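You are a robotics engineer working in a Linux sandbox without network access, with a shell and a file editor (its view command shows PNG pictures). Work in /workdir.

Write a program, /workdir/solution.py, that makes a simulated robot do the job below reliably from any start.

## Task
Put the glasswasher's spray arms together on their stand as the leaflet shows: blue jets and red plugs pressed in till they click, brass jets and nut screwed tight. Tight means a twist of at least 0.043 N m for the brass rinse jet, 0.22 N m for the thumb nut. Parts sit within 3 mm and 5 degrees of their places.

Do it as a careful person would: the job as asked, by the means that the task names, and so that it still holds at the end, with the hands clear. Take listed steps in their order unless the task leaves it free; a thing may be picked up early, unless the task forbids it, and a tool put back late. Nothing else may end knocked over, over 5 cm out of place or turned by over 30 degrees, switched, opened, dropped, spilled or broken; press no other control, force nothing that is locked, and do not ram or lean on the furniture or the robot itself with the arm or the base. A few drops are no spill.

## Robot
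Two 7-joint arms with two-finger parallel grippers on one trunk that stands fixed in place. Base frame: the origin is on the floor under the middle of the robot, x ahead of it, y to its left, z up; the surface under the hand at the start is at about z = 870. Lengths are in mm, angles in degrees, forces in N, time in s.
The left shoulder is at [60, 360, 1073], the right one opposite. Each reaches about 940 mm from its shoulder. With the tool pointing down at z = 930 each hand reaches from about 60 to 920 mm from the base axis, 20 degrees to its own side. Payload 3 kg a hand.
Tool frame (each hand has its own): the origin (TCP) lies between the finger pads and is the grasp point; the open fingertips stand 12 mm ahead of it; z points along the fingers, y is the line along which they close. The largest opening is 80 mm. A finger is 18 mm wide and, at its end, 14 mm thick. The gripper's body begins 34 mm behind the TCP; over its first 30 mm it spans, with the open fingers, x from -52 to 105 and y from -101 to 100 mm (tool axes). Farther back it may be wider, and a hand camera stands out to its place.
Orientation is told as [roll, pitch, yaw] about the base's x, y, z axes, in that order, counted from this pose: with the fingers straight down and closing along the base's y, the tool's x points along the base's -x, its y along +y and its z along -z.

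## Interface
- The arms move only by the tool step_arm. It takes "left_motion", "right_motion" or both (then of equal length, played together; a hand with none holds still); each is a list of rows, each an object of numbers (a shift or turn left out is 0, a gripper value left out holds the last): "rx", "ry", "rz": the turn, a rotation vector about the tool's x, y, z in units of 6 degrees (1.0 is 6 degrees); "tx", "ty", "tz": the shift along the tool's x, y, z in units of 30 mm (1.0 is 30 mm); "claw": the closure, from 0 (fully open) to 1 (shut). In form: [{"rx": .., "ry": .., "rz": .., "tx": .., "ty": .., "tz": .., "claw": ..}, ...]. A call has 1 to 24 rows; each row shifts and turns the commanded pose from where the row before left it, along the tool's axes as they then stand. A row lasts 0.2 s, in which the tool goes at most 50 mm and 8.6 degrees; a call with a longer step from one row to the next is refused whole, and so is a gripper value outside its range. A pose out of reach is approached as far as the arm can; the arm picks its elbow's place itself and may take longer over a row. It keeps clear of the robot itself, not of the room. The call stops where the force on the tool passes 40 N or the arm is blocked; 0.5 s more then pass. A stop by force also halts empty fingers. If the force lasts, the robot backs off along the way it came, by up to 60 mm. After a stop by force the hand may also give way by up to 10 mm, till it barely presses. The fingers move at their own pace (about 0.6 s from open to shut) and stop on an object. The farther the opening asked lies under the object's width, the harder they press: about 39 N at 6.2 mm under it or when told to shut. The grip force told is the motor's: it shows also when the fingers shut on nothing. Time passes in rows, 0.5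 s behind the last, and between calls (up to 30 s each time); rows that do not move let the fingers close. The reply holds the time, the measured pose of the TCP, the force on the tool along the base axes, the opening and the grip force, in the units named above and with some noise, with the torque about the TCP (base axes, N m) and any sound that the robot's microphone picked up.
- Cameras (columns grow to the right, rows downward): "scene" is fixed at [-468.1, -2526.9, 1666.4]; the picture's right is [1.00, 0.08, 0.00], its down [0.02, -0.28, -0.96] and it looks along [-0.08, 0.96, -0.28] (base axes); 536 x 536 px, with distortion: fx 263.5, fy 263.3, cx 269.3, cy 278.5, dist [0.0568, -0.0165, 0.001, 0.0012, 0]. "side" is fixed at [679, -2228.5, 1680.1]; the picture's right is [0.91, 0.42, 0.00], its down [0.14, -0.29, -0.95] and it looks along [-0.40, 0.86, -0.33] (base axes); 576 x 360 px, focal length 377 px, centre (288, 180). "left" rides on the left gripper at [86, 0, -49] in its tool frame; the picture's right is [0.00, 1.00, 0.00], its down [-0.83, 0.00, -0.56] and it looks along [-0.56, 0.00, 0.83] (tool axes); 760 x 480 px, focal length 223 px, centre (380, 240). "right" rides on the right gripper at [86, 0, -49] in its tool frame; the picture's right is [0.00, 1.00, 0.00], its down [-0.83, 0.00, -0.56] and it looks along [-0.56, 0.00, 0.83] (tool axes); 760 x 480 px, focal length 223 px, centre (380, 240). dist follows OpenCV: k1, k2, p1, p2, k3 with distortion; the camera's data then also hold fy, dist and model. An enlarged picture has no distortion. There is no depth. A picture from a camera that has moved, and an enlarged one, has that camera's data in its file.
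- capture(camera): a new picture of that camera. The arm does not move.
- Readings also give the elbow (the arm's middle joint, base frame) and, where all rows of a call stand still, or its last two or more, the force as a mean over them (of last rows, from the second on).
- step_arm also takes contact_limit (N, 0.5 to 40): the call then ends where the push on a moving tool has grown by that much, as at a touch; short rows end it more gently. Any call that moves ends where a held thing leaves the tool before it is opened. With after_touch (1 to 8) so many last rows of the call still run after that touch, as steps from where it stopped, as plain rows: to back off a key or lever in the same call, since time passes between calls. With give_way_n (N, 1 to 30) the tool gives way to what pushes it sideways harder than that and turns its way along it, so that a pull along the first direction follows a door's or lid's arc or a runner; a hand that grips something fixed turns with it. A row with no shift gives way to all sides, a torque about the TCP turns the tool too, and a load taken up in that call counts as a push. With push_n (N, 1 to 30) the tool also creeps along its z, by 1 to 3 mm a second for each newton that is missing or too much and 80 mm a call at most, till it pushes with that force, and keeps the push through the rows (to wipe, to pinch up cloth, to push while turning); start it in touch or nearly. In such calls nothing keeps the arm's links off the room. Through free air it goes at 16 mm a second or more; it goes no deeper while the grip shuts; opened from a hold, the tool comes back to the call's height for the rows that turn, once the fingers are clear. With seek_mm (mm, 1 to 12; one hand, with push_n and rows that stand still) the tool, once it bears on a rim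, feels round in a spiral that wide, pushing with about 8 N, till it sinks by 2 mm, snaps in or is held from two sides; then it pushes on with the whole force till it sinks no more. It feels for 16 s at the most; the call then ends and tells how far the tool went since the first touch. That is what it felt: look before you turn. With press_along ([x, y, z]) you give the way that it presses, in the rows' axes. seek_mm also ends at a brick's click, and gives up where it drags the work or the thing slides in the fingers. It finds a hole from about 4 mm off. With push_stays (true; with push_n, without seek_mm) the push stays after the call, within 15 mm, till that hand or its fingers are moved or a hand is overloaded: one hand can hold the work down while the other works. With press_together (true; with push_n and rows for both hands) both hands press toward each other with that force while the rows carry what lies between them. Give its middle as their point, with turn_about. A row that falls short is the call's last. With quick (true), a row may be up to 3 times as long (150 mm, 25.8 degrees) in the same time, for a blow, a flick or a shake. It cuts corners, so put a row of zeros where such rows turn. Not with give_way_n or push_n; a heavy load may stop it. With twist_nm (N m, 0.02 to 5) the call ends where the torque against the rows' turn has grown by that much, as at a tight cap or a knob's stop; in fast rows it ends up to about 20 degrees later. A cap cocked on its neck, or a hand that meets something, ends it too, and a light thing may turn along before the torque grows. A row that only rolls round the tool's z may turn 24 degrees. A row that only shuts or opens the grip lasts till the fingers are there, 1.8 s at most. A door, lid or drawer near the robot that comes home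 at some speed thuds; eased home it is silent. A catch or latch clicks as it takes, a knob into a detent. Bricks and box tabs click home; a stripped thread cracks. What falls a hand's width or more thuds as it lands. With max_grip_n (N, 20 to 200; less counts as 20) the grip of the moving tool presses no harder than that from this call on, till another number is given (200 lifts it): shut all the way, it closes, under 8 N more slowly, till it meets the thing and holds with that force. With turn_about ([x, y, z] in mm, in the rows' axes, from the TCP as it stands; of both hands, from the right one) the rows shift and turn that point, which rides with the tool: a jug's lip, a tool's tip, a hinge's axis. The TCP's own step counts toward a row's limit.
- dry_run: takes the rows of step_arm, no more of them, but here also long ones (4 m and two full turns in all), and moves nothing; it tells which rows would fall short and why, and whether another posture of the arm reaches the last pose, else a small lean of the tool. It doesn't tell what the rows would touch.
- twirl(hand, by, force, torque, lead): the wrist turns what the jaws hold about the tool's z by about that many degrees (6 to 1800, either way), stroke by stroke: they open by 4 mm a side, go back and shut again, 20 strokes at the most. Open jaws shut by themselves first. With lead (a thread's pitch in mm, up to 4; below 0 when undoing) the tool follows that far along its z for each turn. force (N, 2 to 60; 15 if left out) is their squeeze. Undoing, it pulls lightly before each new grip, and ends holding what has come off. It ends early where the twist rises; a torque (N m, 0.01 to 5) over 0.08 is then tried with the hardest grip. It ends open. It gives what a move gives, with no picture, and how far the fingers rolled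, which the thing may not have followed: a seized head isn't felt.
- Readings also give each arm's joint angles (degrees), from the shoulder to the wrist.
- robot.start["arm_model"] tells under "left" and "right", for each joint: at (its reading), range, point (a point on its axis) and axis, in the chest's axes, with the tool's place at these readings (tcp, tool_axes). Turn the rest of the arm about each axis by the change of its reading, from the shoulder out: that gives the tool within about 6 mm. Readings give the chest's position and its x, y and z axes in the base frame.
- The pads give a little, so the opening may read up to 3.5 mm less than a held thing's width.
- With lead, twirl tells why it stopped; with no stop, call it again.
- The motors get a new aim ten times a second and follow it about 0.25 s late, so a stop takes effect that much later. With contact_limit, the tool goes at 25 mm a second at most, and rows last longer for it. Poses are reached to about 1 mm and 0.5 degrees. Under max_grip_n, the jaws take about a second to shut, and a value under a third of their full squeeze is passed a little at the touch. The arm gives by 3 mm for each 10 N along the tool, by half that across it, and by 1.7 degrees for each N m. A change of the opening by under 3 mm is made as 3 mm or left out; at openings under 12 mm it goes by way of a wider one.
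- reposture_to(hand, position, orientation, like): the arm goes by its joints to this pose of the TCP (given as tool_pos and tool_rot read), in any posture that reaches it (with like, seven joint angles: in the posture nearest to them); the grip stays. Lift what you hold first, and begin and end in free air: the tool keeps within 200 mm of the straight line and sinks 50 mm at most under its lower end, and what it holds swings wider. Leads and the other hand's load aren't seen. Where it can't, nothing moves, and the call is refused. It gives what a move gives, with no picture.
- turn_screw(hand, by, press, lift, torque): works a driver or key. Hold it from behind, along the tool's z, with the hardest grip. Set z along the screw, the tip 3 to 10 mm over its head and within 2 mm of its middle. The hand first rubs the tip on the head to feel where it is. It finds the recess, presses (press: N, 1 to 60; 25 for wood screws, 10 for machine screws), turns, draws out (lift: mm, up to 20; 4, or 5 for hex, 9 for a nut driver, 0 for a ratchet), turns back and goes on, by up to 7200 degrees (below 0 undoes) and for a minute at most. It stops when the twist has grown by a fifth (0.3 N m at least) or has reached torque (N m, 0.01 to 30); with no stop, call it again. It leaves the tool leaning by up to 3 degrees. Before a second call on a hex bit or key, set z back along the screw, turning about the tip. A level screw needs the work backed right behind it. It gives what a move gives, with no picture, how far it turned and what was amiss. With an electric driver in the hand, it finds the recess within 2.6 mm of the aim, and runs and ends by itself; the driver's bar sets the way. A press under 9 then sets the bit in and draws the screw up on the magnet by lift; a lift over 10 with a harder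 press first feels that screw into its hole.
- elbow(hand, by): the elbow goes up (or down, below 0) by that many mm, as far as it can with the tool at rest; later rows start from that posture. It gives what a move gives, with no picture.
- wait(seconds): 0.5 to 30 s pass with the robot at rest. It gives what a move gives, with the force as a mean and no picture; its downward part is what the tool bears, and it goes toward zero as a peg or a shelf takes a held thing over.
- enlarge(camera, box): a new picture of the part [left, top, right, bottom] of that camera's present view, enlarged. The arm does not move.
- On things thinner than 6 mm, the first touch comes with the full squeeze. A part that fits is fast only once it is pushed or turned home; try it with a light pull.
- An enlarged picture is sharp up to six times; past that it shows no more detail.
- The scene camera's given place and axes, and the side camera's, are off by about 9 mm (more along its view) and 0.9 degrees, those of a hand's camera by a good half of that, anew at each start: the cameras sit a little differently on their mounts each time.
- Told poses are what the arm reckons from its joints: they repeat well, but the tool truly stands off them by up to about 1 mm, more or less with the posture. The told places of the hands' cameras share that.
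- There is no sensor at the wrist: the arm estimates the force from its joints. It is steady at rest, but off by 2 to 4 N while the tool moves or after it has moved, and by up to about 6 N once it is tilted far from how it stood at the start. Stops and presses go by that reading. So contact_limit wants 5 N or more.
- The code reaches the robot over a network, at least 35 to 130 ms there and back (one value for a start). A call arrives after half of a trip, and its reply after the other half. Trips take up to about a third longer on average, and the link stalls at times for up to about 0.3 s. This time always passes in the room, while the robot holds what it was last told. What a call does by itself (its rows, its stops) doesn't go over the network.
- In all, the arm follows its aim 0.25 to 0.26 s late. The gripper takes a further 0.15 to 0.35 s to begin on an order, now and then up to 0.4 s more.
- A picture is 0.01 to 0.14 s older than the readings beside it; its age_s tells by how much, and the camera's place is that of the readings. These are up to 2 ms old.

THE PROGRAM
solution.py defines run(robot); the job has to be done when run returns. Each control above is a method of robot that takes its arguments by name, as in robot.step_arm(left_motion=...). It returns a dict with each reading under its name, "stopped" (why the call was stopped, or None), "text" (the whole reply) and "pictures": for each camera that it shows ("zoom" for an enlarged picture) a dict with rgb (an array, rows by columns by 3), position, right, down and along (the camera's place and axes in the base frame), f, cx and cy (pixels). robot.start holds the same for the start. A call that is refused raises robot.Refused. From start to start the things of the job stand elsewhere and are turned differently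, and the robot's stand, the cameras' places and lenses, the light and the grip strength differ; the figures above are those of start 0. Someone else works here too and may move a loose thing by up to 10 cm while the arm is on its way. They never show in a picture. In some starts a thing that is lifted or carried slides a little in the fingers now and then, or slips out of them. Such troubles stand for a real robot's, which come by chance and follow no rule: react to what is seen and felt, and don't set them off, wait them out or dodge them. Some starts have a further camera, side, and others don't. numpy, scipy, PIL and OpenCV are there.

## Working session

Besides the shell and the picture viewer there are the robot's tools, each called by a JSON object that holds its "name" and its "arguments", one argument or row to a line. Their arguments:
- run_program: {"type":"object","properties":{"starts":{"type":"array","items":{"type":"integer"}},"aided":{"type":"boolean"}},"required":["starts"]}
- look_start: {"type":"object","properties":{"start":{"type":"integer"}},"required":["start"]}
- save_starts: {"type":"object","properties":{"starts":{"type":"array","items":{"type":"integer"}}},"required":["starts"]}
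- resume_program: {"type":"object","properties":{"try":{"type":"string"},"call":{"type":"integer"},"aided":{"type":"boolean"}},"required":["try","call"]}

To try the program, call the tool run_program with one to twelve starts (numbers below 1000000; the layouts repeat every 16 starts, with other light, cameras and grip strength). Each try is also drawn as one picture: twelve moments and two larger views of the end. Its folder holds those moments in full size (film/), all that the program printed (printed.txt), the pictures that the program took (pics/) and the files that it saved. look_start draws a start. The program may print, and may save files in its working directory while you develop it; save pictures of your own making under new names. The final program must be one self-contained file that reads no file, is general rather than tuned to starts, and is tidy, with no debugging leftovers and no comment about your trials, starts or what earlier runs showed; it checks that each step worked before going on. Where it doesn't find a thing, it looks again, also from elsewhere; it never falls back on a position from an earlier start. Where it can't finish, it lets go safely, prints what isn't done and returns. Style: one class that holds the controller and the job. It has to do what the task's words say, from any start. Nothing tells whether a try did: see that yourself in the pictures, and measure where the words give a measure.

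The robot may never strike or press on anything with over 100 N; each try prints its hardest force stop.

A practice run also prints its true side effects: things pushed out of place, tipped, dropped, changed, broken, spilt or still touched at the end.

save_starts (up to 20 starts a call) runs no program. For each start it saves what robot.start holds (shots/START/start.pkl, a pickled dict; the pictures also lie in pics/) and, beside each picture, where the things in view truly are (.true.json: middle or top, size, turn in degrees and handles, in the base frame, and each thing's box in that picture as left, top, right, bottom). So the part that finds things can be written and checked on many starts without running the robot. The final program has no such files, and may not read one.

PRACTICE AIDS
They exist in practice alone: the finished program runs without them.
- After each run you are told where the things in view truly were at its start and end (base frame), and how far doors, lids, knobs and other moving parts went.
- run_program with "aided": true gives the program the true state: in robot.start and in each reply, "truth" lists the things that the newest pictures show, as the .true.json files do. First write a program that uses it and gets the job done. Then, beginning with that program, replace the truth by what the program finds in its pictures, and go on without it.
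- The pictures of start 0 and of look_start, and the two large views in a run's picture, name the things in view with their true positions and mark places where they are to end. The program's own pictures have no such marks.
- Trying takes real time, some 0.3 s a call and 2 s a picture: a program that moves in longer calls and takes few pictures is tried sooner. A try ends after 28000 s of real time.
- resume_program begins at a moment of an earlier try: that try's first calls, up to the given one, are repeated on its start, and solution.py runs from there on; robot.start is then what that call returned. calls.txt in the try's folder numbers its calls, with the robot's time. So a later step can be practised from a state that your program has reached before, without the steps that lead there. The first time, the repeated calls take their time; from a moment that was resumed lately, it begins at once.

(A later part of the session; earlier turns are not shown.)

View /workdir/my/v.png

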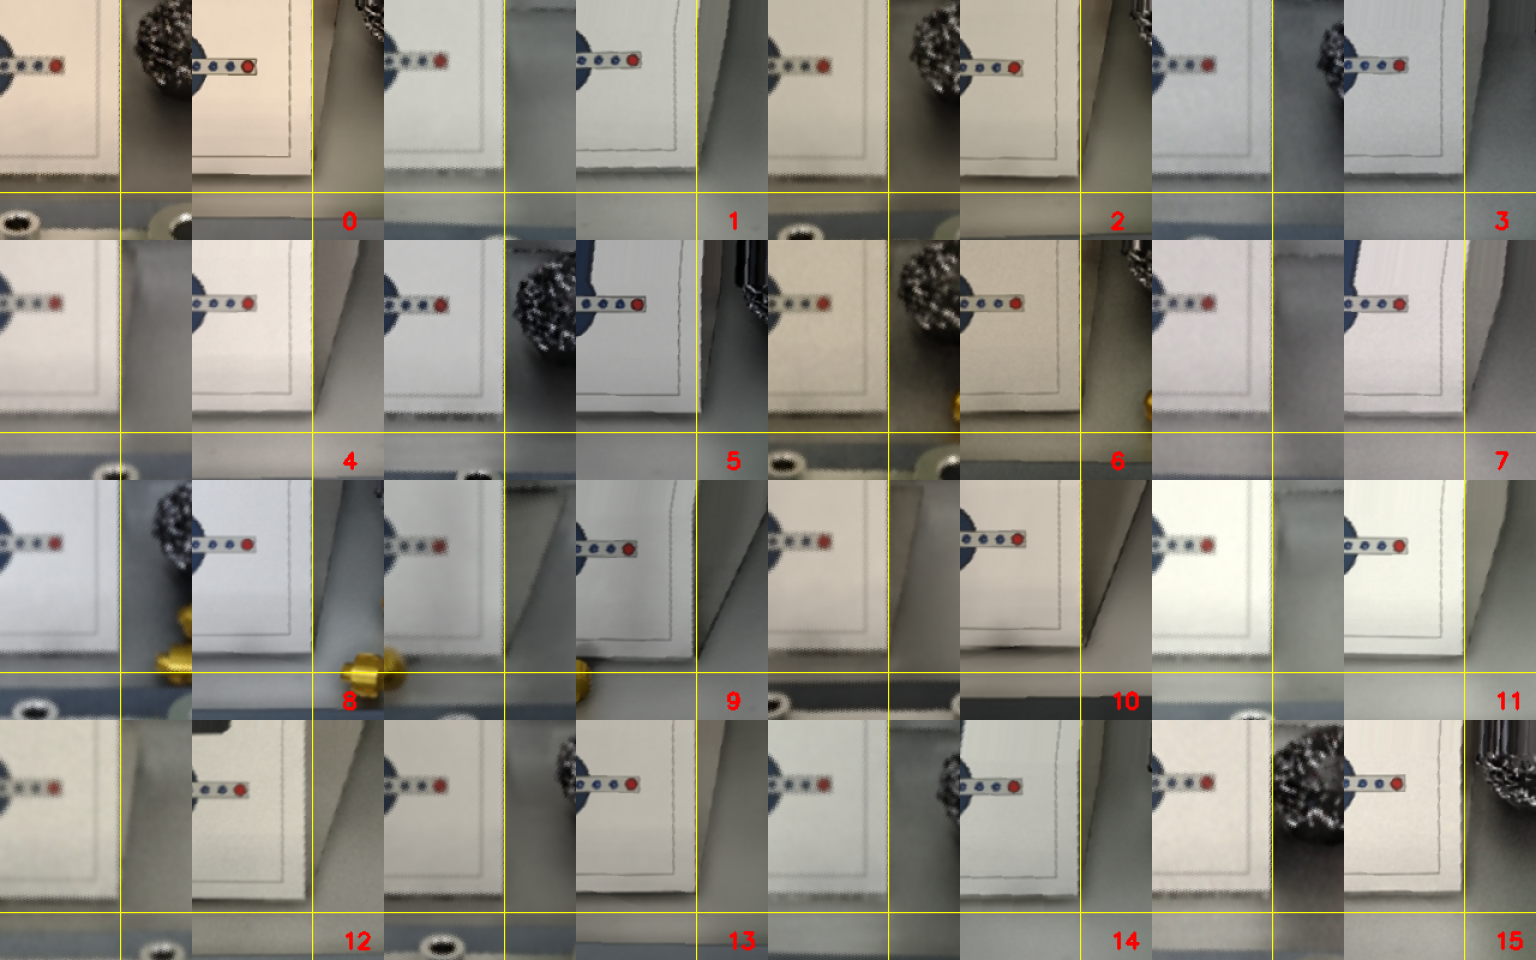

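```bash
cd /workdir; wc -l src/*; cat src/a_geometry.py src/b_vision.py
```

```text
  319 src/a_geometry.py
  243 src/b_vision.py
  297 src/c_control.py
  143 src/d_look.py
  128 src/e_survey.py
  158 src/f_plan.py
   90 src/g_close.py
  262 src/h_act.py
 1640 total
"""Assemble the glasswasher's spray arms on their stand, in the order of the leaflet.

The hand cameras find the parts by fitting models of them to the edges in the pictures. Grips and
paths are planned on a height map of the bench, and each step is checked before the next one.

Lengths are in mm and angles in degrees. The jaws always close level, so a hand's pose is
(x, y, z, pitch, yaw). A body is a record of a model and its 4 x 4 frame.
"""
from types import SimpleNamespace as Record

import cv2
import numpy as np
from numpy.linalg import inv, norm
from scipy.spatial.transform import Rotation


# ---------------------------------------------------------------- geometry

def rigid(x=0, y=0, z=0, rx=0, ry=0, rz=0):
    """Frames made of a shift and a rotation vector. The arguments may be arrays."""
    values = np.stack(np.broadcast_arrays(x, y, z, rx, ry, rz), -1).astype(float)
    flat = values.reshape(-1, 6)
    frames = np.tile(np.eye(4), (len(flat), 1, 1))
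    frames[:, :3, :3] = Rotation.from_rotvec(flat[:, 3:], degrees=True).as_matrix()
    frames[:, :3, 3] = flat[:, :3]
    return frames.reshape(values.shape[:-1] + (4, 4))


def rotate(frames, vectors):
    return vectors @ np.swapaxes(frames[..., :3, :3], -1, -2)


def carry(frames, points):
    return rotate(frames, points) + frames[..., None, :3, 3]


def unit(vectors):
    return vectors / (norm(vectors, axis=-1, keepdims=True) + 1e-9)


def dot(a, b):
    return (a * b).sum(-1)


def wrap(angle, period=360):
    return (angle + period / 2) % period - period / 2


def heading(vectors):
    return np.degrees(np.arctan2(vectors[..., 1], vectors[..., 0]))


def tilt(frame):
    """The angle between a frame's z and the vertical."""
    return np.degrees(np.arccos(np.clip(frame[2, 2], -1, 1)))


def span(low, high, step):
    return np.linspace(low, high, max(2, int(np.ceil((high - low) / step)) + 1))


def around(reach, step):
    return np.arange(-round(reach / step), round(reach / step) + 1) * step


def grid(*axes):
    """All combinations of the given values, one row for each axis."""
    return np.array(np.meshgrid(*axes, indexing='ij'), float).reshape(len(axes), -1)


def perimeter(polygon, step):
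    corners = np.array(polygon, float)
    return np.vstack([np.linspace(a, b, int(norm(b - a) / step) + 1, endpoint=False)
                      for a, b in zip(corners, np.roll(corners, -1, 0))])


def thin(rows, most):
    return rows[np.linspace(0, len(rows) - 1, min(most, len(rows))).astype(int)]


def tool_frame(poses):
    x, y, z, pitch, yaw = np.moveaxis(np.asarray(poses, float), -1, 0)
    return rigid(x, y, z, rz=yaw) @ rigid(ry=pitch + 180)


def raised(pose, height):
    return pose + np.array([0, 0, height, 0, 0])


# ---------------------------------------------------------------- models

def circles(profile, step):
    """Points and tangents of the circles about z that pass through the given (r, z)."""
    r, z, angle = np.array([(r, z, angle) for r, z in profile for angle in np.linspace(
        0, 2 * np.pi, int(2 * np.pi * r / step) + 1, endpoint=False)]).T
    return np.c_[r * np.cos(angle), r * np.sin(angle), z, -np.sin(angle), np.cos(angle), 0 * z]


def lathe(profile, x=0, faint=()):
    """A turned solid. Its (r, z) profile runs anticlockwise; faint corners show no edge."""
    profile = np.array(profile, float)
    radius, bottom, top = profile[:, 0].max(), profile[:, 1].min(), profile[:, 1].max()
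    section = np.zeros((int((top - bottom + 2) * 10), int((radius + 1) * 10)), np.uint8)
    cv2.fillPoly(section, [np.rint((profile - [0, bottom - 1]) * 10).astype(np.int32)], 1)
    spacing = np.sqrt(radius) / 2.5
    flanks = [(r0 + (r1 - r0) * t, z0 + (z1 - z0) * t, (r1 - r0) / (z1 - z0))
              for (r0, z0), (r1, z1) in zip(profile, profile[1:]) if z1 > z0
              for t in span(0.15, 0.85, spacing / (z1 - z0))]
    rims = circles([corner for i, corner in enumerate(profile) if corner[0] and i not in faint], spacing)
    return Record(at=np.array([x, 0, 0.0]), profile=profile, radius=radius, bottom=bottom, top=top,
                  section=cv2.erode(section, np.ones((5, 5), np.uint8)) > 0,
                  rims=rims, flanks=np.array(flanks), surface=circles(perimeter(profile, 0.7), 0.7)[:, :3])


def model(lathes=(), blocks=(), lines=(), **traits):
    """A thing made of turned solids, blocks (two corners) and drawn lines (two ends)."""
    faces = [grid(span(low[0], high[0], 0.7), span(low[1], high[1], 0.7), [low[2], high[2]]).T
             for low, high in blocks if lathes]
    marks = [np.r_[a + t * (b - a), unit(b - a)] for a, b in np.array(lines, float) for t in span(0, 1, 0.1)]
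    return Record(**traits, lathes=lathes, blocks=np.array(blocks, float), lines=np.reshape(marks, (-1, 6)),
                  surface=np.vstack([np.empty((0, 3))] + [s.surface + s.at for s in lathes] + faces))


def crown(shape, most, solids=slice(None)):
    """The edges round the tops of a model's solids, which show from anywhere above."""
    return thin(np.vstack([s.rims[s.rims[:, 2] == s.top] + np.r_[s.at, 0, 0, 0] for s in shape.lathes[solids]]), most)


def head_of(kind):
    """A part without its stem, which a socket hides."""
    profile = kind.lathes[0].profile
    return model([lathe([(0, 0), *profile[profile[:, 1] >= 0][1:]])], band=kind.band) if kind.stem else kind


def with_insert(shape, kind, socket):
    """An arm's model with one more jet or plug in it."""
    head = lathe(head_of(kind).lathes[0].profile + [0, kind.seat], socket, faint=(1,))
    return model([*shape.lathes, head], shape.blocks, band=shape.band)


def body(shape, frame):
    return Record(model=shape, frame=frame)


def changed(record, **values):
    return Record(**{**vars(record), **values})


def position(thing):
    return thing.frame[:3, 3]


def middle(part):
    """The middle of the band by which a part is gripped."""
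    return position(part) + part.frame[:3, 2] * np.mean(part.model.band)


def askew(part):
    """Tell whether a part neither stands nor lies squarely."""
    return abs(wrap(tilt(part.frame), 90)) > 5


def leaning(tilts, headings):
    """Turns that lean z by each of the tilts toward each of the headings."""
    by, toward = grid(tilts, headings)
    return rigid(rz=toward) @ rigid(ry=by)


def sockets(profile, radii):
    return [lathe(profile, side * radius, faint=(0, 1)) for radius in radii for side in (1, -1)]


def hub(bore, chamfer, radius, height):
    return lathe([(bore, 0), (radius, 0), (radius, height), (chamfer, height),
                  (bore, height + bore - chamfer)], faint=(0,))


UPRIGHT, INVERTED, LYING = leaning([0], [0]), leaning([180], [0]), leaning([90], range(0, 360, 15))
ANY_STANCE = (UPRIGHT, INVERTED, LYING, leaning((20, 40, 65, 115, 140, 160), range(0, 360, 45)))
EITHER_END_UP = (UPRIGHT, LYING[:12], leaning([22], range(0, 360, 45)))
FLAT = (UPRIGHT, leaning([15], range(0, 360, 90)))
ANY_HEADING = (rigid(rz=np.arange(0, 180, 1.5)),)
ANY_COLOUR = (0, 0, 0), (360, 1, 9)


def kind_of(name, lathes, blocks=(), count=1, vivid=True, stances=ANY_STANCE, stem=0, arm=None, proud=0,
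            twist=None, **traits):
    """A kind of part.

    colour   a range of hue (shifted by 30 degrees, so that red does not wrap), saturation and value
    vivid    whether the colour alone gives it away
    least    the likeness from which it counts as found
    band     the heights between which it is gripped
    seat     the height of its origin when it is home, over the board or over its arm's underside
    stem     how far it reaches into its socket; these lie at radii along its arm
    proud    how far over its seat it rests until it is pressed or screwed home
    slack    how far over that it may be let go
    twist    how it is screwed tight
    """
    return model(lathes, blocks, name=name, count=count, vivid=vivid, stances=stances, stem=stem, arm=arm,
                 proud=proud, twist=twist, radius=lathes[0].radius, **traits)


STAND = model([lathe([(0, 0), (65, 0), (65, 12.8), (61, 16.9), (0, 16.9)]),
               lathe([(0, 16.9), (22, 16.9), (20, 40), (0, 40)]),
               lathe([(0, 40), (8, 40), (8, 107.5), (6.6, 109.4), (3.9, 109.4), (3.9, 125), (2.8, 127.4),
                      (0, 127.4)], faint=(1, 4))],
              name='stand', colour=((242, 0.35, 0), (262, 0.75, 1.9)), band=(110, 127.4), top=127.4)
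RING = kind_of('white ring', [hub(8.5, 9.5, 18, 8)], colour=((0, 0, 1.6), (360, 0.2, 9)), vivid=False,
               least=0.55, stances=FLAT, band=(0, 8), seat=40, slack=55)
WIDE_ARM = kind_of('wide arm', [hub(8.3, 9.9, 22.9, 22.2)]
                   + sockets([(4.3, 16), (8.5, 16), (8.5, 23.2), (5.3, 23.2), (4.3, 22.3)], (45.5, 75.5, 105.5))
                   + sockets([(6.7, 16), (11, 16), (11, 23.2), (7.6, 23.2), (6.7, 22.3)], (136,)),
                   [((-151, -14, 0), (-20, 14, 16)), ((20, -14, 0), (151, 14, 16))], colour=ANY_COLOUR,
                   vivid=False, least=0.42, stances=ANY_HEADING, band=(0, 22.2), seat=48, slack=45, lever=121)
BLUE_JET = kind_of('blue jet', [lathe([(0, -6), (3.2, -6), (4.1, -4.9), (4.1, 0), (7.5, 0), (7.5, 10), (4, 13.5),
                                       (0, 13.5)])], count=6, colour=((236, 0.6, 0.6), (262, 1, 9)), least=0.33,
                   band=(0, 10), seat=23.2, stem=6, arm=WIDE_ARM, radii=(45.5, 75.5, 105.5), proud=1, slack=2.5)
PLUG = kind_of('red plug', [lathe([(0, -6), (5.6, -6), (6.5, -4.9), (6.5, 0), (10.5, 0), (10.5, 8.8), (9, 10.4),
                                   (0, 10.4)])], count=2, colour=((20, 0.6, 0.5), (41, 1, 9)), least=0.35,
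               band=(0, 8.8), seat=23.2, stem=6, arm=WIDE_ARM, radii=(136,), proud=1, slack=2.5)
SLEEVE = kind_of('green sleeve', [hub(8.5, 9.5, 13.5, 22)], colour=((135, 0.38, 0.1), (195, 1, 9)), least=0.42,
                 stances=EITHER_END_UP, band=(0, 22), seat=70.2, slack=25)
NARROW_ARM = kind_of('narrow arm', [hub(8.5, 10, 17, 16)]
                     + sockets([(4.35, 12), (7.5, 12), (7.5, 18.7), (5, 18.7), (4.35, 18)], (62, 132)),
                     [((-145, -8, 0), (-15, 8, 12)), ((15, -8, 0), (145, 8, 12))], colour=ANY_COLOUR,
                     vivid=False, least=0.45, stances=ANY_HEADING, band=(0, 16), seat=92.2, slack=8, lever=97)
BRASS_JET = kind_of('brass jet', [lathe([(0, -5.5), (3, -5.5), (4, -4.3), (4, 0), (7.5, 0), (7.5, 10), (4, 13.5),
                                         (0, 13.5)])], count=4, colour=((42, 0.47, 0.15), (92, 1, 9)), least=0.33,
                    band=(0, 10), seat=18.7, stem=5.5, arm=NARROW_ARM, radii=(62, 132), proud=4, slack=0.2,
                    twist=dict(force=15, torque=0.07, lead=1.25))
WASHER = kind_of('washer', [lathe([(4.5, 0), (14, 0), (14, 3), (4.5, 3)], faint=(0,))],
                 colour=((0, 0, 0.6), (360, 0.3, 9)), vivid=False, least=0.58, stances=FLAT, band=(0, 3),
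                 seat=109.4, slack=6)
NUT = kind_of('thumb nut', [lathe([(4.35, 0), (10.5, 0), (10.5, 6), (17, 6), (17, 18), (4.35, 18)])],
              colour=((0, 0, 0), (360, 0.5, 0.7)), least=0.24, band=(6, 18), seat=112.4, proud=7.6, slack=4,
              twist=dict(force=20, torque=0.3, lead=1.25))
LEAFLET_ORDER = (RING, WIDE_ARM, BLUE_JET, PLUG, SLEEVE, NARROW_ARM, BRASS_JET, WASHER, NUT)
ARMS = (WIDE_ARM, NARROW_ARM)

# Blocks on the board as (x from, x to, y from, y to, top), relative to the foot of the stand.
TABLE_TOP = -8
BOARD = ((-90, 178, -360, 360, 0),
         (54, 76, -300, -150, 9), (-1, 21, 150, 260, 9), (54, 76, 150, 260, 9),
         (-5, 25, 285, 315, 9), (50, 80, 285, 315, 9), (-6, 16, -136, -114, 9), (-3, 13, -258, -242, 9))
PINS = ((-3, 13, -133, -117, 17), (1, 9, -254, -246, 16))
# The bench round the board holds bottles, cloths and plates. The hands stay over these blocks.
KEEP_OUT = ((185, 700, -900, -325, 285), (270, 700, -900, 900, 55), (330, 700, -900, 900, 260),
            (-250, 700, 440, 900, 30))
LEAFLET_LEAN, LEAFLET_HEIGHT = 31, 268


# ---------------------------------------------------------------- the robot's shape

SIDES = {'left': 1, 'right': -1}
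CAMERA_MOUNT = rigid(86, 0, -49, ry=-34.17) @ rigid(rz=90)
PAD_HALF_WIDTH, PAD_TOP, PAD_TIP, FULL_OPENING = 8.75, -5.3, 12.3, 80


def extrusion(polygon, low, high, step, jaw=False):
    """Points of an (x, z) outline drawn out along y. A last column tells how they move with the jaws."""
    points = np.array([(x, y, z, jaw) for x, z in perimeter(polygon, step) for y in span(low, high, step)])
    return np.vstack([points, points * [1, -1, 1, -1]])


def rectangle(x0, x1, z0, z1):
    return (x0, z0), (x1, z0), (x1, z1), (x0, z1)


FINGERS = np.vstack([
    extrusion(rectangle(-PAD_HALF_WIDTH, PAD_HALF_WIDTH, PAD_TOP, PAD_TIP), 0, 14.2, 2.5, True),
    extrusion(rectangle(-7, 7, -22, -10), 11, 18, 4, True),
    extrusion(rectangle(-8, 8, -34, -20), 12, 25, 4, True)])
HAND = np.vstack([
    extrusion([(-15, -34), (15, -34), (26, -90), (-26, -90)], 0, 88, 9),
    extrusion([(-17, -46), (17, -46), (26, -90), (-26, -90)], 94, 99, 9),
    extrusion(rectangle(-52, -30, -84, -46), 0, 15, 9),
    extrusion([(72, -54), (93, -40), (105, -57), (84, -72)], 0, 18, 9)])


def jaws(opening):
    """The hand as its own camera sees it, with the edges of the pads as lines."""
    inner, half = opening / 2, PAD_HALF_WIDTH
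    blocks = [((-9.5, inner - 0.3, -6), (9.5, inner + 15, 13)), ((-11, inner + 6, -34), (11, inner + 28, -5))]
    lines = [((half, inner + 9.4, -4), (half, inner + 9.4, 7)),
             ((1 - half, inner + 8.4, PAD_TOP), (half - 1, inner + 8.4, PAD_TOP)),
             ((-half, inner + 1.5, PAD_TOP), (-half, inner + 7, PAD_TOP)),
             ((half, inner + 3, PAD_TOP), (half, inner + 8, PAD_TOP)),
             ((half, inner + 2, 9.3), (half, inner + 8, 9.3))]
    blocks, lines = (np.vstack([pairs, np.multiply(pairs, [1, -1, 1])]) for pairs in (blocks, lines))
    return model(blocks=[*blocks, ((-17, -101, -90), (17, 101, -33))]), model(lines=lines)


def posture(hand, poses):
    """The arm with its elbow up: its room to the nearest limit, and points on its wrist and forearm."""
    def across(vectors, axes):
        return unit(vectors - axes * dot(vectors, axes)[..., None])

    frames, shoulder = tool_frame(poses), np.array([60, 360 * SIDES[hand], 1073])
    axis = frames[..., :3, 2]
    flange = frames[..., :3, 3] - 207 * axis
    forearm = unit(flange - shoulder)
    for _ in range(4):
        inward = -across(forearm, axis)
        wrist = flange + 88 * inward
        line, reach = unit(wrist - shoulder), norm(wrist - shoulder, axis=-1)
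        bend = np.arccos(np.clip((reach ** 2 + 393 ** 2 - 327 ** 2) / (2 * 393 * reach), -1, 1))[..., None] + 0.21
        forearm = line * np.cos(bend) - across(np.array([0, 0, 1.0]), line) * np.sin(bend)
    hinge, azimuth = np.cross(inward, axis), heading(line)
    joint5 = np.degrees(np.arccos(np.clip(dot(hinge, unit(np.cross(line, [0, 0, 1.0]))), -1, 1)))
    joint6 = np.degrees(np.arctan2(-dot(forearm, inward), dot(forearm, axis)))
    joint7 = np.degrees(np.arctan2(dot(inward, frames[..., :3, 1]), dot(inward, frames[..., :3, 0])))
    nominal = poses[..., 4] - azimuth
    joint7 = SIDES[hand] * (nominal + wrap(joint7 - nominal))
    room = np.min([708 - reach, reach - 270, 115 - joint5, 2 * (joint6 - 10), joint7 + 197, 107 - joint7], 0)
    centres = ([flange + step * axis for step in (-20, 30, 75)]
               + [wrist + side * hinge - back * forearm for side in (-70, 0, 70) for back in (0, 60)]
               + [wrist - back * forearm for back in (120, 180, 240, 300)])
    return room, np.stack(centres, -2)


# ---------------------------------------------------------------- pictures
# Frames are given in the camera's axes here; view.room and view.tool lead there.

def project(view, points):
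    return points[..., :2] / np.maximum(points[..., 2:], 1) * view.focal + view.centre


def back_project(view, pixels, level):
    """The points of the room, at this height, that the pixels show."""
    camera = inv(view.room)
    rays = rotate(camera, np.c_[(pixels - view.centre) / view.focal, np.ones(len(pixels))])
    return camera[:3, 3] + rays * (level - camera[2, 3]) / np.minimum(rays[:, 2:], -0.05)


def sample(image, pixels):
    """The nearest pixels' values; outside the picture, those of its border."""
    column = np.clip(pixels[..., 0] + 0.5, 0, image.shape[1] - 1).astype(int)
    row = np.clip(pixels[..., 1] + 0.5, 0, image.shape[0] - 1).astype(int)
    return image[row, column]


def in_sight(view, points, others):
    """Tell which points lie in the picture and are hidden by none of the other bodies."""
    pixels = project(view, points)
    seen = (points[:, 2] > 20) & ((pixels > 3) & (pixels < np.array(view.soft.shape[1::-1]) - 4)).all(1)
    for other in others:
        back = inv(other.frame)
        index = np.flatnonzero(seen)
        start = carry(back, points[index])
        way, length = unit(back[:3, 3] - start), norm(points[index], axis=1)
        for corners in other.model.blocks:
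            hits = (corners[:, None] - start) / (way + 1e-12)
            enter, leave = hits.min(0).max(1), hits.max(0).min(1)
            seen[index[np.minimum(leave, length) > np.maximum(enter, 0) + 0.5]] = False
        for solid in other.model.lathes:
            size = np.hypot(solid.radius, (solid.top - solid.bottom) / 2)
            offset = solid.at + [0, 0, (solid.top + solid.bottom) / 2] - start
            along = dot(offset, way)
            near = (dot(offset, offset) - along ** 2 < size ** 2) & (along > -size) & (along < length)
            steps = np.maximum(along[near, None] + np.linspace(-size, size, 48), 0)
            x, y, z = np.moveaxis(start[near, None] + way[near, None] * steps[..., None] - solid.at, -1, 0)
            inside = sample(solid.section, np.stack([np.hypot(x, y), z - solid.bottom + 1], -1) * 10)
            seen[index[near][inside.any(1)]] = False
    return seen


def outline(view, shape, frame, others, most=400, streaks=False):
    """The visible edges of a model, as rows of a point and a tangent in the model's own axes.

    With streaks, the lines along its round faces that light and shade follow take their place.
    """
    edges = [shape.lines]
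    for solid in shape.lathes:
        eye = inv(frame)[:3, 3] - solid.at
        r, z, slope = solid.flanks.T
        cosine = (r + slope * (eye[2] - z)) / (np.hypot(eye[0], eye[1]) + 1e-6)
        own = [] if streaks else [solid.rims]
        for side in span(-0.8, 0.8, 0.3) if streaks else (1, -1):
            angle = np.arctan2(eye[1], eye[0]) + side * np.arccos(np.clip(cosine, -1, 1))
            c, s = np.cos(angle), np.sin(angle)
            own.append(np.c_[r * c, r * s, z, slope * c, slope * s, np.ones_like(z)][abs(cosine) < 1])
        edges.append(np.vstack(own) + np.r_[solid.at, 0, 0, 0])
    edges = np.vstack(edges)
    edges = thin(edges[in_sight(view, carry(frame, edges[:, :3]), [])], 2 * most)
    return thin(edges[in_sight(view, carry(frame, edges[:, :3]), [body(shape, frame), *others])], most)


def image_edges(view, edges, frames):
    """Where the edges fall in the picture, and their directions there."""
    points, tangents = carry(frames, edges[:, :3]), rotate(frames, edges[:, 3:])
    return project(view, points), unit(tangents[..., :2] * points[..., 2:] - points[..., :2] * tangents[..., 2:])


def edge_field(view, blur):
    """The direction of the picture's edges at this scale, as a doubled angle of length 0 to 1."""
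    blur = 2 ** (round(2 * np.log2(max(blur, 0.7))) / 2)
    if blur not in view.fields:
        smooth = cv2.GaussianBlur(view.soft, (0, 0), 0.6 * blur)
        dx, dy = (cv2.Sobel(smooth, -1, *axis, scale=1 / 8) for axis in ((1, 0), (0, 1)))
        xx, yy, xy = ((a * b).sum(2) for a, b in ((dx, dx), (dy, dy), (dx, dy)))
        field = np.dstack([yy - xx, -2 * xy]) / (xx + yy + 25 / (1 + 0.36 * blur ** 2))[..., None]
        field = cv2.GaussianBlur(field, (0, 0), 0.6 * blur)
        field[[0, -1]] = field[:, [0, -1]] = 0
        view.fields[blur] = field
    return view.fields[blur]


def agreement(view, edges, frames, blur):
    """How well the picture's edges follow a model's in each of the frames: 1 at best."""
    pixels, ways = image_edges(view, edges, frames)
    field, (c, s) = sample(edge_field(view, blur), pixels), np.moveaxis(ways, -1, 0)
    return (field[..., 0] * (c * c - s * s) + field[..., 1] * 2 * c * s).sum(-1) / max(len(edges), 12)


def colour_mask(view, shape):
    """The pixels of a kind's colour, with the small gaps that highlights leave filled in."""
    if shape.name not in view.masks:
        mask = cv2.morphologyEx(cv2.inRange(view.hsv, *shape.colour), cv2.MORPH_CLOSE,
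                                cv2.getStructuringElement(cv2.MORPH_ELLIPSE, (7, 7)))
        view.masks[shape.name] = np.pad(mask[1:-1, 1:-1] > 0, 1)
    return view.masks[shape.name]


def nearest_edges(view, pixels, normals, window):
    """Search along the normals for the picture's edges; give their places and their strength."""
    offsets = around(window + 1, 0.5)
    across = np.c_[-normals[:, 1], normals[:, 0]]
    profile = 0
    for side in (-1.5, 0, 1.5):
        spots = (pixels + side * across)[:, None] + normals[:, None] * offsets[:, None]
        profile += cv2.remap(view.soft, spots.astype(np.float32), None, cv2.INTER_LINEAR,
                             borderMode=cv2.BORDER_REPLICATE) / 3
    slope = norm(profile[:, 2:] - profile[:, :-2], axis=2)
    before, here, after, offsets = slope[:, :-2], slope[:, 1:-1], slope[:, 2:], offsets[2:-2]
    peaks = here * ((here > before) & (here >= after))
    best = np.arange(len(pixels)), np.argmax(peaks * np.exp(-1.5 * (offsets / window) ** 2), 1)
    a, b, c = before[best], here[best], after[best]
    offset = offsets[best[1]] + 0.5 * np.clip((a - c) / (2 * (a - 2 * b + c) - 1e-6), -0.5, 0.5)
    return pixels + normals * offset[:, None], np.clip((peaks[best] - 3) / 10, 0, 1)


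def sighting(view, shape, place, others):
    """A model in a picture. place gives its frame from the values that are to be found."""
    return Record(view=view, model=shape, place=place, others=others)


def edges_of(seen, values, most=400):
    return outline(seen.view, seen.model, seen.place(values), seen.others, most)


def pixels_per_mm(seen, edges, values):
    return seen.view.focal / np.median(carry(seen.place(values), edges[:, :3])[:, 2])


def best_of(seen, guess, trials, tolerance):
    """Of the trial values (columns) near a guess, those that agree best with the picture."""
    edges = edges_of(seen, guess, 100)
    if not len(edges):
        return guess
    blur = tolerance * pixels_per_mm(seen, edges, guess)
    return trials[:, agreement(seen.view, edges, seen.place(trials), blur).argmax()]


def fit(sightings, guess, spread, start=None, windows=(7, 5, 3.5, 2.5)):
    """The values that lay the models' edges on the pictures', held to the guess within spread."""
    guess = np.array(guess, float)
    values = guess if start is None else start
    stiffness = 4 / np.array(spread, float) ** 2
    nudges = np.c_[np.zeros(len(guess)), 0.01 * np.eye(len(guess))]
    for window in windows:
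        matches = []
        for seen in sightings:
            edges = edges_of(seen, values)
            if len(edges):
                pixels, ways = image_edges(seen.view, edges, seen.place(values))
                normals = ways[:, ::-1] * [1, -1]
                matches.append((seen, edges[:, :3], normals, *nearest_edges(seen.view, pixels, normals, window)))
        for _ in range(3):
            curvature, gradient = np.diag(stiffness), stiffness * (values - guess)
            for seen, points, normals, targets, strength in matches:
                pixels = project(seen.view, carry(seen.place(values[:, None] + nudges), points))
                errors = dot(pixels - targets, normals)
                slopes = (errors[1:] - errors[0]) / 0.01
                weighted = slopes * strength / (1 + (3 * errors[0] / window) ** 2)
                curvature, gradient = curvature + weighted @ slopes.T, gradient + weighted @ errors[0]
            values = values - np.linalg.solve(curvature, gradient)
    return values


def quality(seen, values):
    """The share of a model's visible edges that the picture shows at their place."""
    edges = edges_of(seen, values)
    return agreement(seen.view, edges, seen.place(values), 0.15 * pixels_per_mm(seen, edges, values)) if len(edges) else 0


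# ---------------------------------------------------------------- finding parts
# From here on a part's frame is given in the axes of the room, or of the tool while it is held.

def refit(view, axes, part, others, spread, trials=None, tolerance=1.5):
    """Shift and turn a part about its middle till it fits a view. Gives it anew, with a score."""
    pivot = rigid(*middle(part))
    seen = sighting(view, part.model, lambda v: axes @ pivot @ rigid(*v) @ inv(pivot) @ part.frame, others)
    values = np.zeros(6) if trials is None else best_of(seen, np.zeros(6), trials, tolerance)
    scale = view.focal / max((axes @ pivot)[2, 3], 20)
    values = fit([seen], np.zeros(6), spread, values, np.clip(scale * np.array([2, 1.2, 0.7, 0.4]), 2, 12))
    return changed(part, frame=inv(axes) @ seen.place(values), score=quality(seen, values))


def scale_at(view, frame):
    return view.focal / max((view.room @ frame)[2, 3], 20)


def coverage(view, part, shifts):
    """How well a part's silhouette covers the patch of its colour under each shift: about 1 at best."""
    points = carry(view.room @ part.frame, part.model.surface)
    centre, cell = points.mean(0), 0.8 * scale_at(view, part.frame)
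    cells = np.rint(project(view, centre + 0.92 * (points - centre)) / cell)
    cells = np.unique(cells @ [1, 1j]).view(float).reshape(-1, 2) * cell
    moves = project(view, centre + rotate(view.room, shifts)) - project(view, centre)
    hits = (2.0 * sample(colour_mask(view, part.kind), cells + moves[:, None]) - 0.9).sum(1)
    return np.maximum(hits, 0) * unit(centre)[2] ** 2 / (6 * part.kind.radius ** 2)


def streakiness(view, part):
    """How well light and shade follow a part's round faces: 0 to 2."""
    frame = view.room @ part.frame
    return 1 + agreement(view, outline(view, part.model, frame, [], 100, True), frame, 0.3 * scale_at(view, part.frame))


def evidence(view, part, others):
    """The length of the picture's edges that a part accounts for, in lengths of its circumference."""
    frame, scale = view.room @ part.frame, scale_at(view, part.frame)
    edges = outline(view, part.model, frame, others)
    cells = np.rint(image_edges(view, edges, frame)[0] / (1.5 * scale))
    edges = edges[np.unique(cells @ [1, 1j], return_index=True)[1]]
    return max(agreement(view, edges, frame, 0.15 * scale), 0) * len(edges) / (5 * part.kind.radius)


def first_guesses(view, kind, stances, point, reach):
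    """The likeliest few of these stances, each shifted to where it suits the view best."""
    pixel, scale = project(view, carry(view.room, point[None])), scale_at(view, rigid(*point))
    shifts = back_project(view, pixel + scale * grid(*[around(reach, 1.25)] * 2).T, point[2]) - point
    shape, guesses = head_of(kind) if stances is UPRIGHT else kind, []
    for stance in stances:
        part = Record(kind=kind, model=shape, frame=rigid(*point) @ stance @ rigid(z=-np.mean(kind.band)),
                      fitted=False, stagings=0)
        scores = (coverage(view, part, shifts) if kind.vivid else
                  agreement(view, crown(kind, 70), view.room @ rigid(*shifts.T) @ part.frame, scale))
        part.frame = rigid(*shifts[scores.argmax()]) @ part.frame
        part.score = scores.max() * (streakiness(view, part) if kind.vivid else 1)
        guesses.append(part)
    return sorted(guesses, key=lambda part: -part.score)[:5 if kind.vivid else 2]


def likeness(view, part, others):
    """How surely a view shows a part just so."""
    if part.kind.vivid:
        return 0.5 * np.sqrt(evidence(view, part, others)) * coverage(view, part, np.zeros((1, 3)))[0] * streakiness(view, part)
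    tops = carry(view.room @ part.frame, crown(part.model, 70)[:, :3] * [0.9, 0.9, 1] + [0, 0, 0.5])
    shown = in_sight(view, tops, others) & sample(colour_mask(view, part.kind), project(view, tops))
    return part.score * shown.mean() ** 0.3
```

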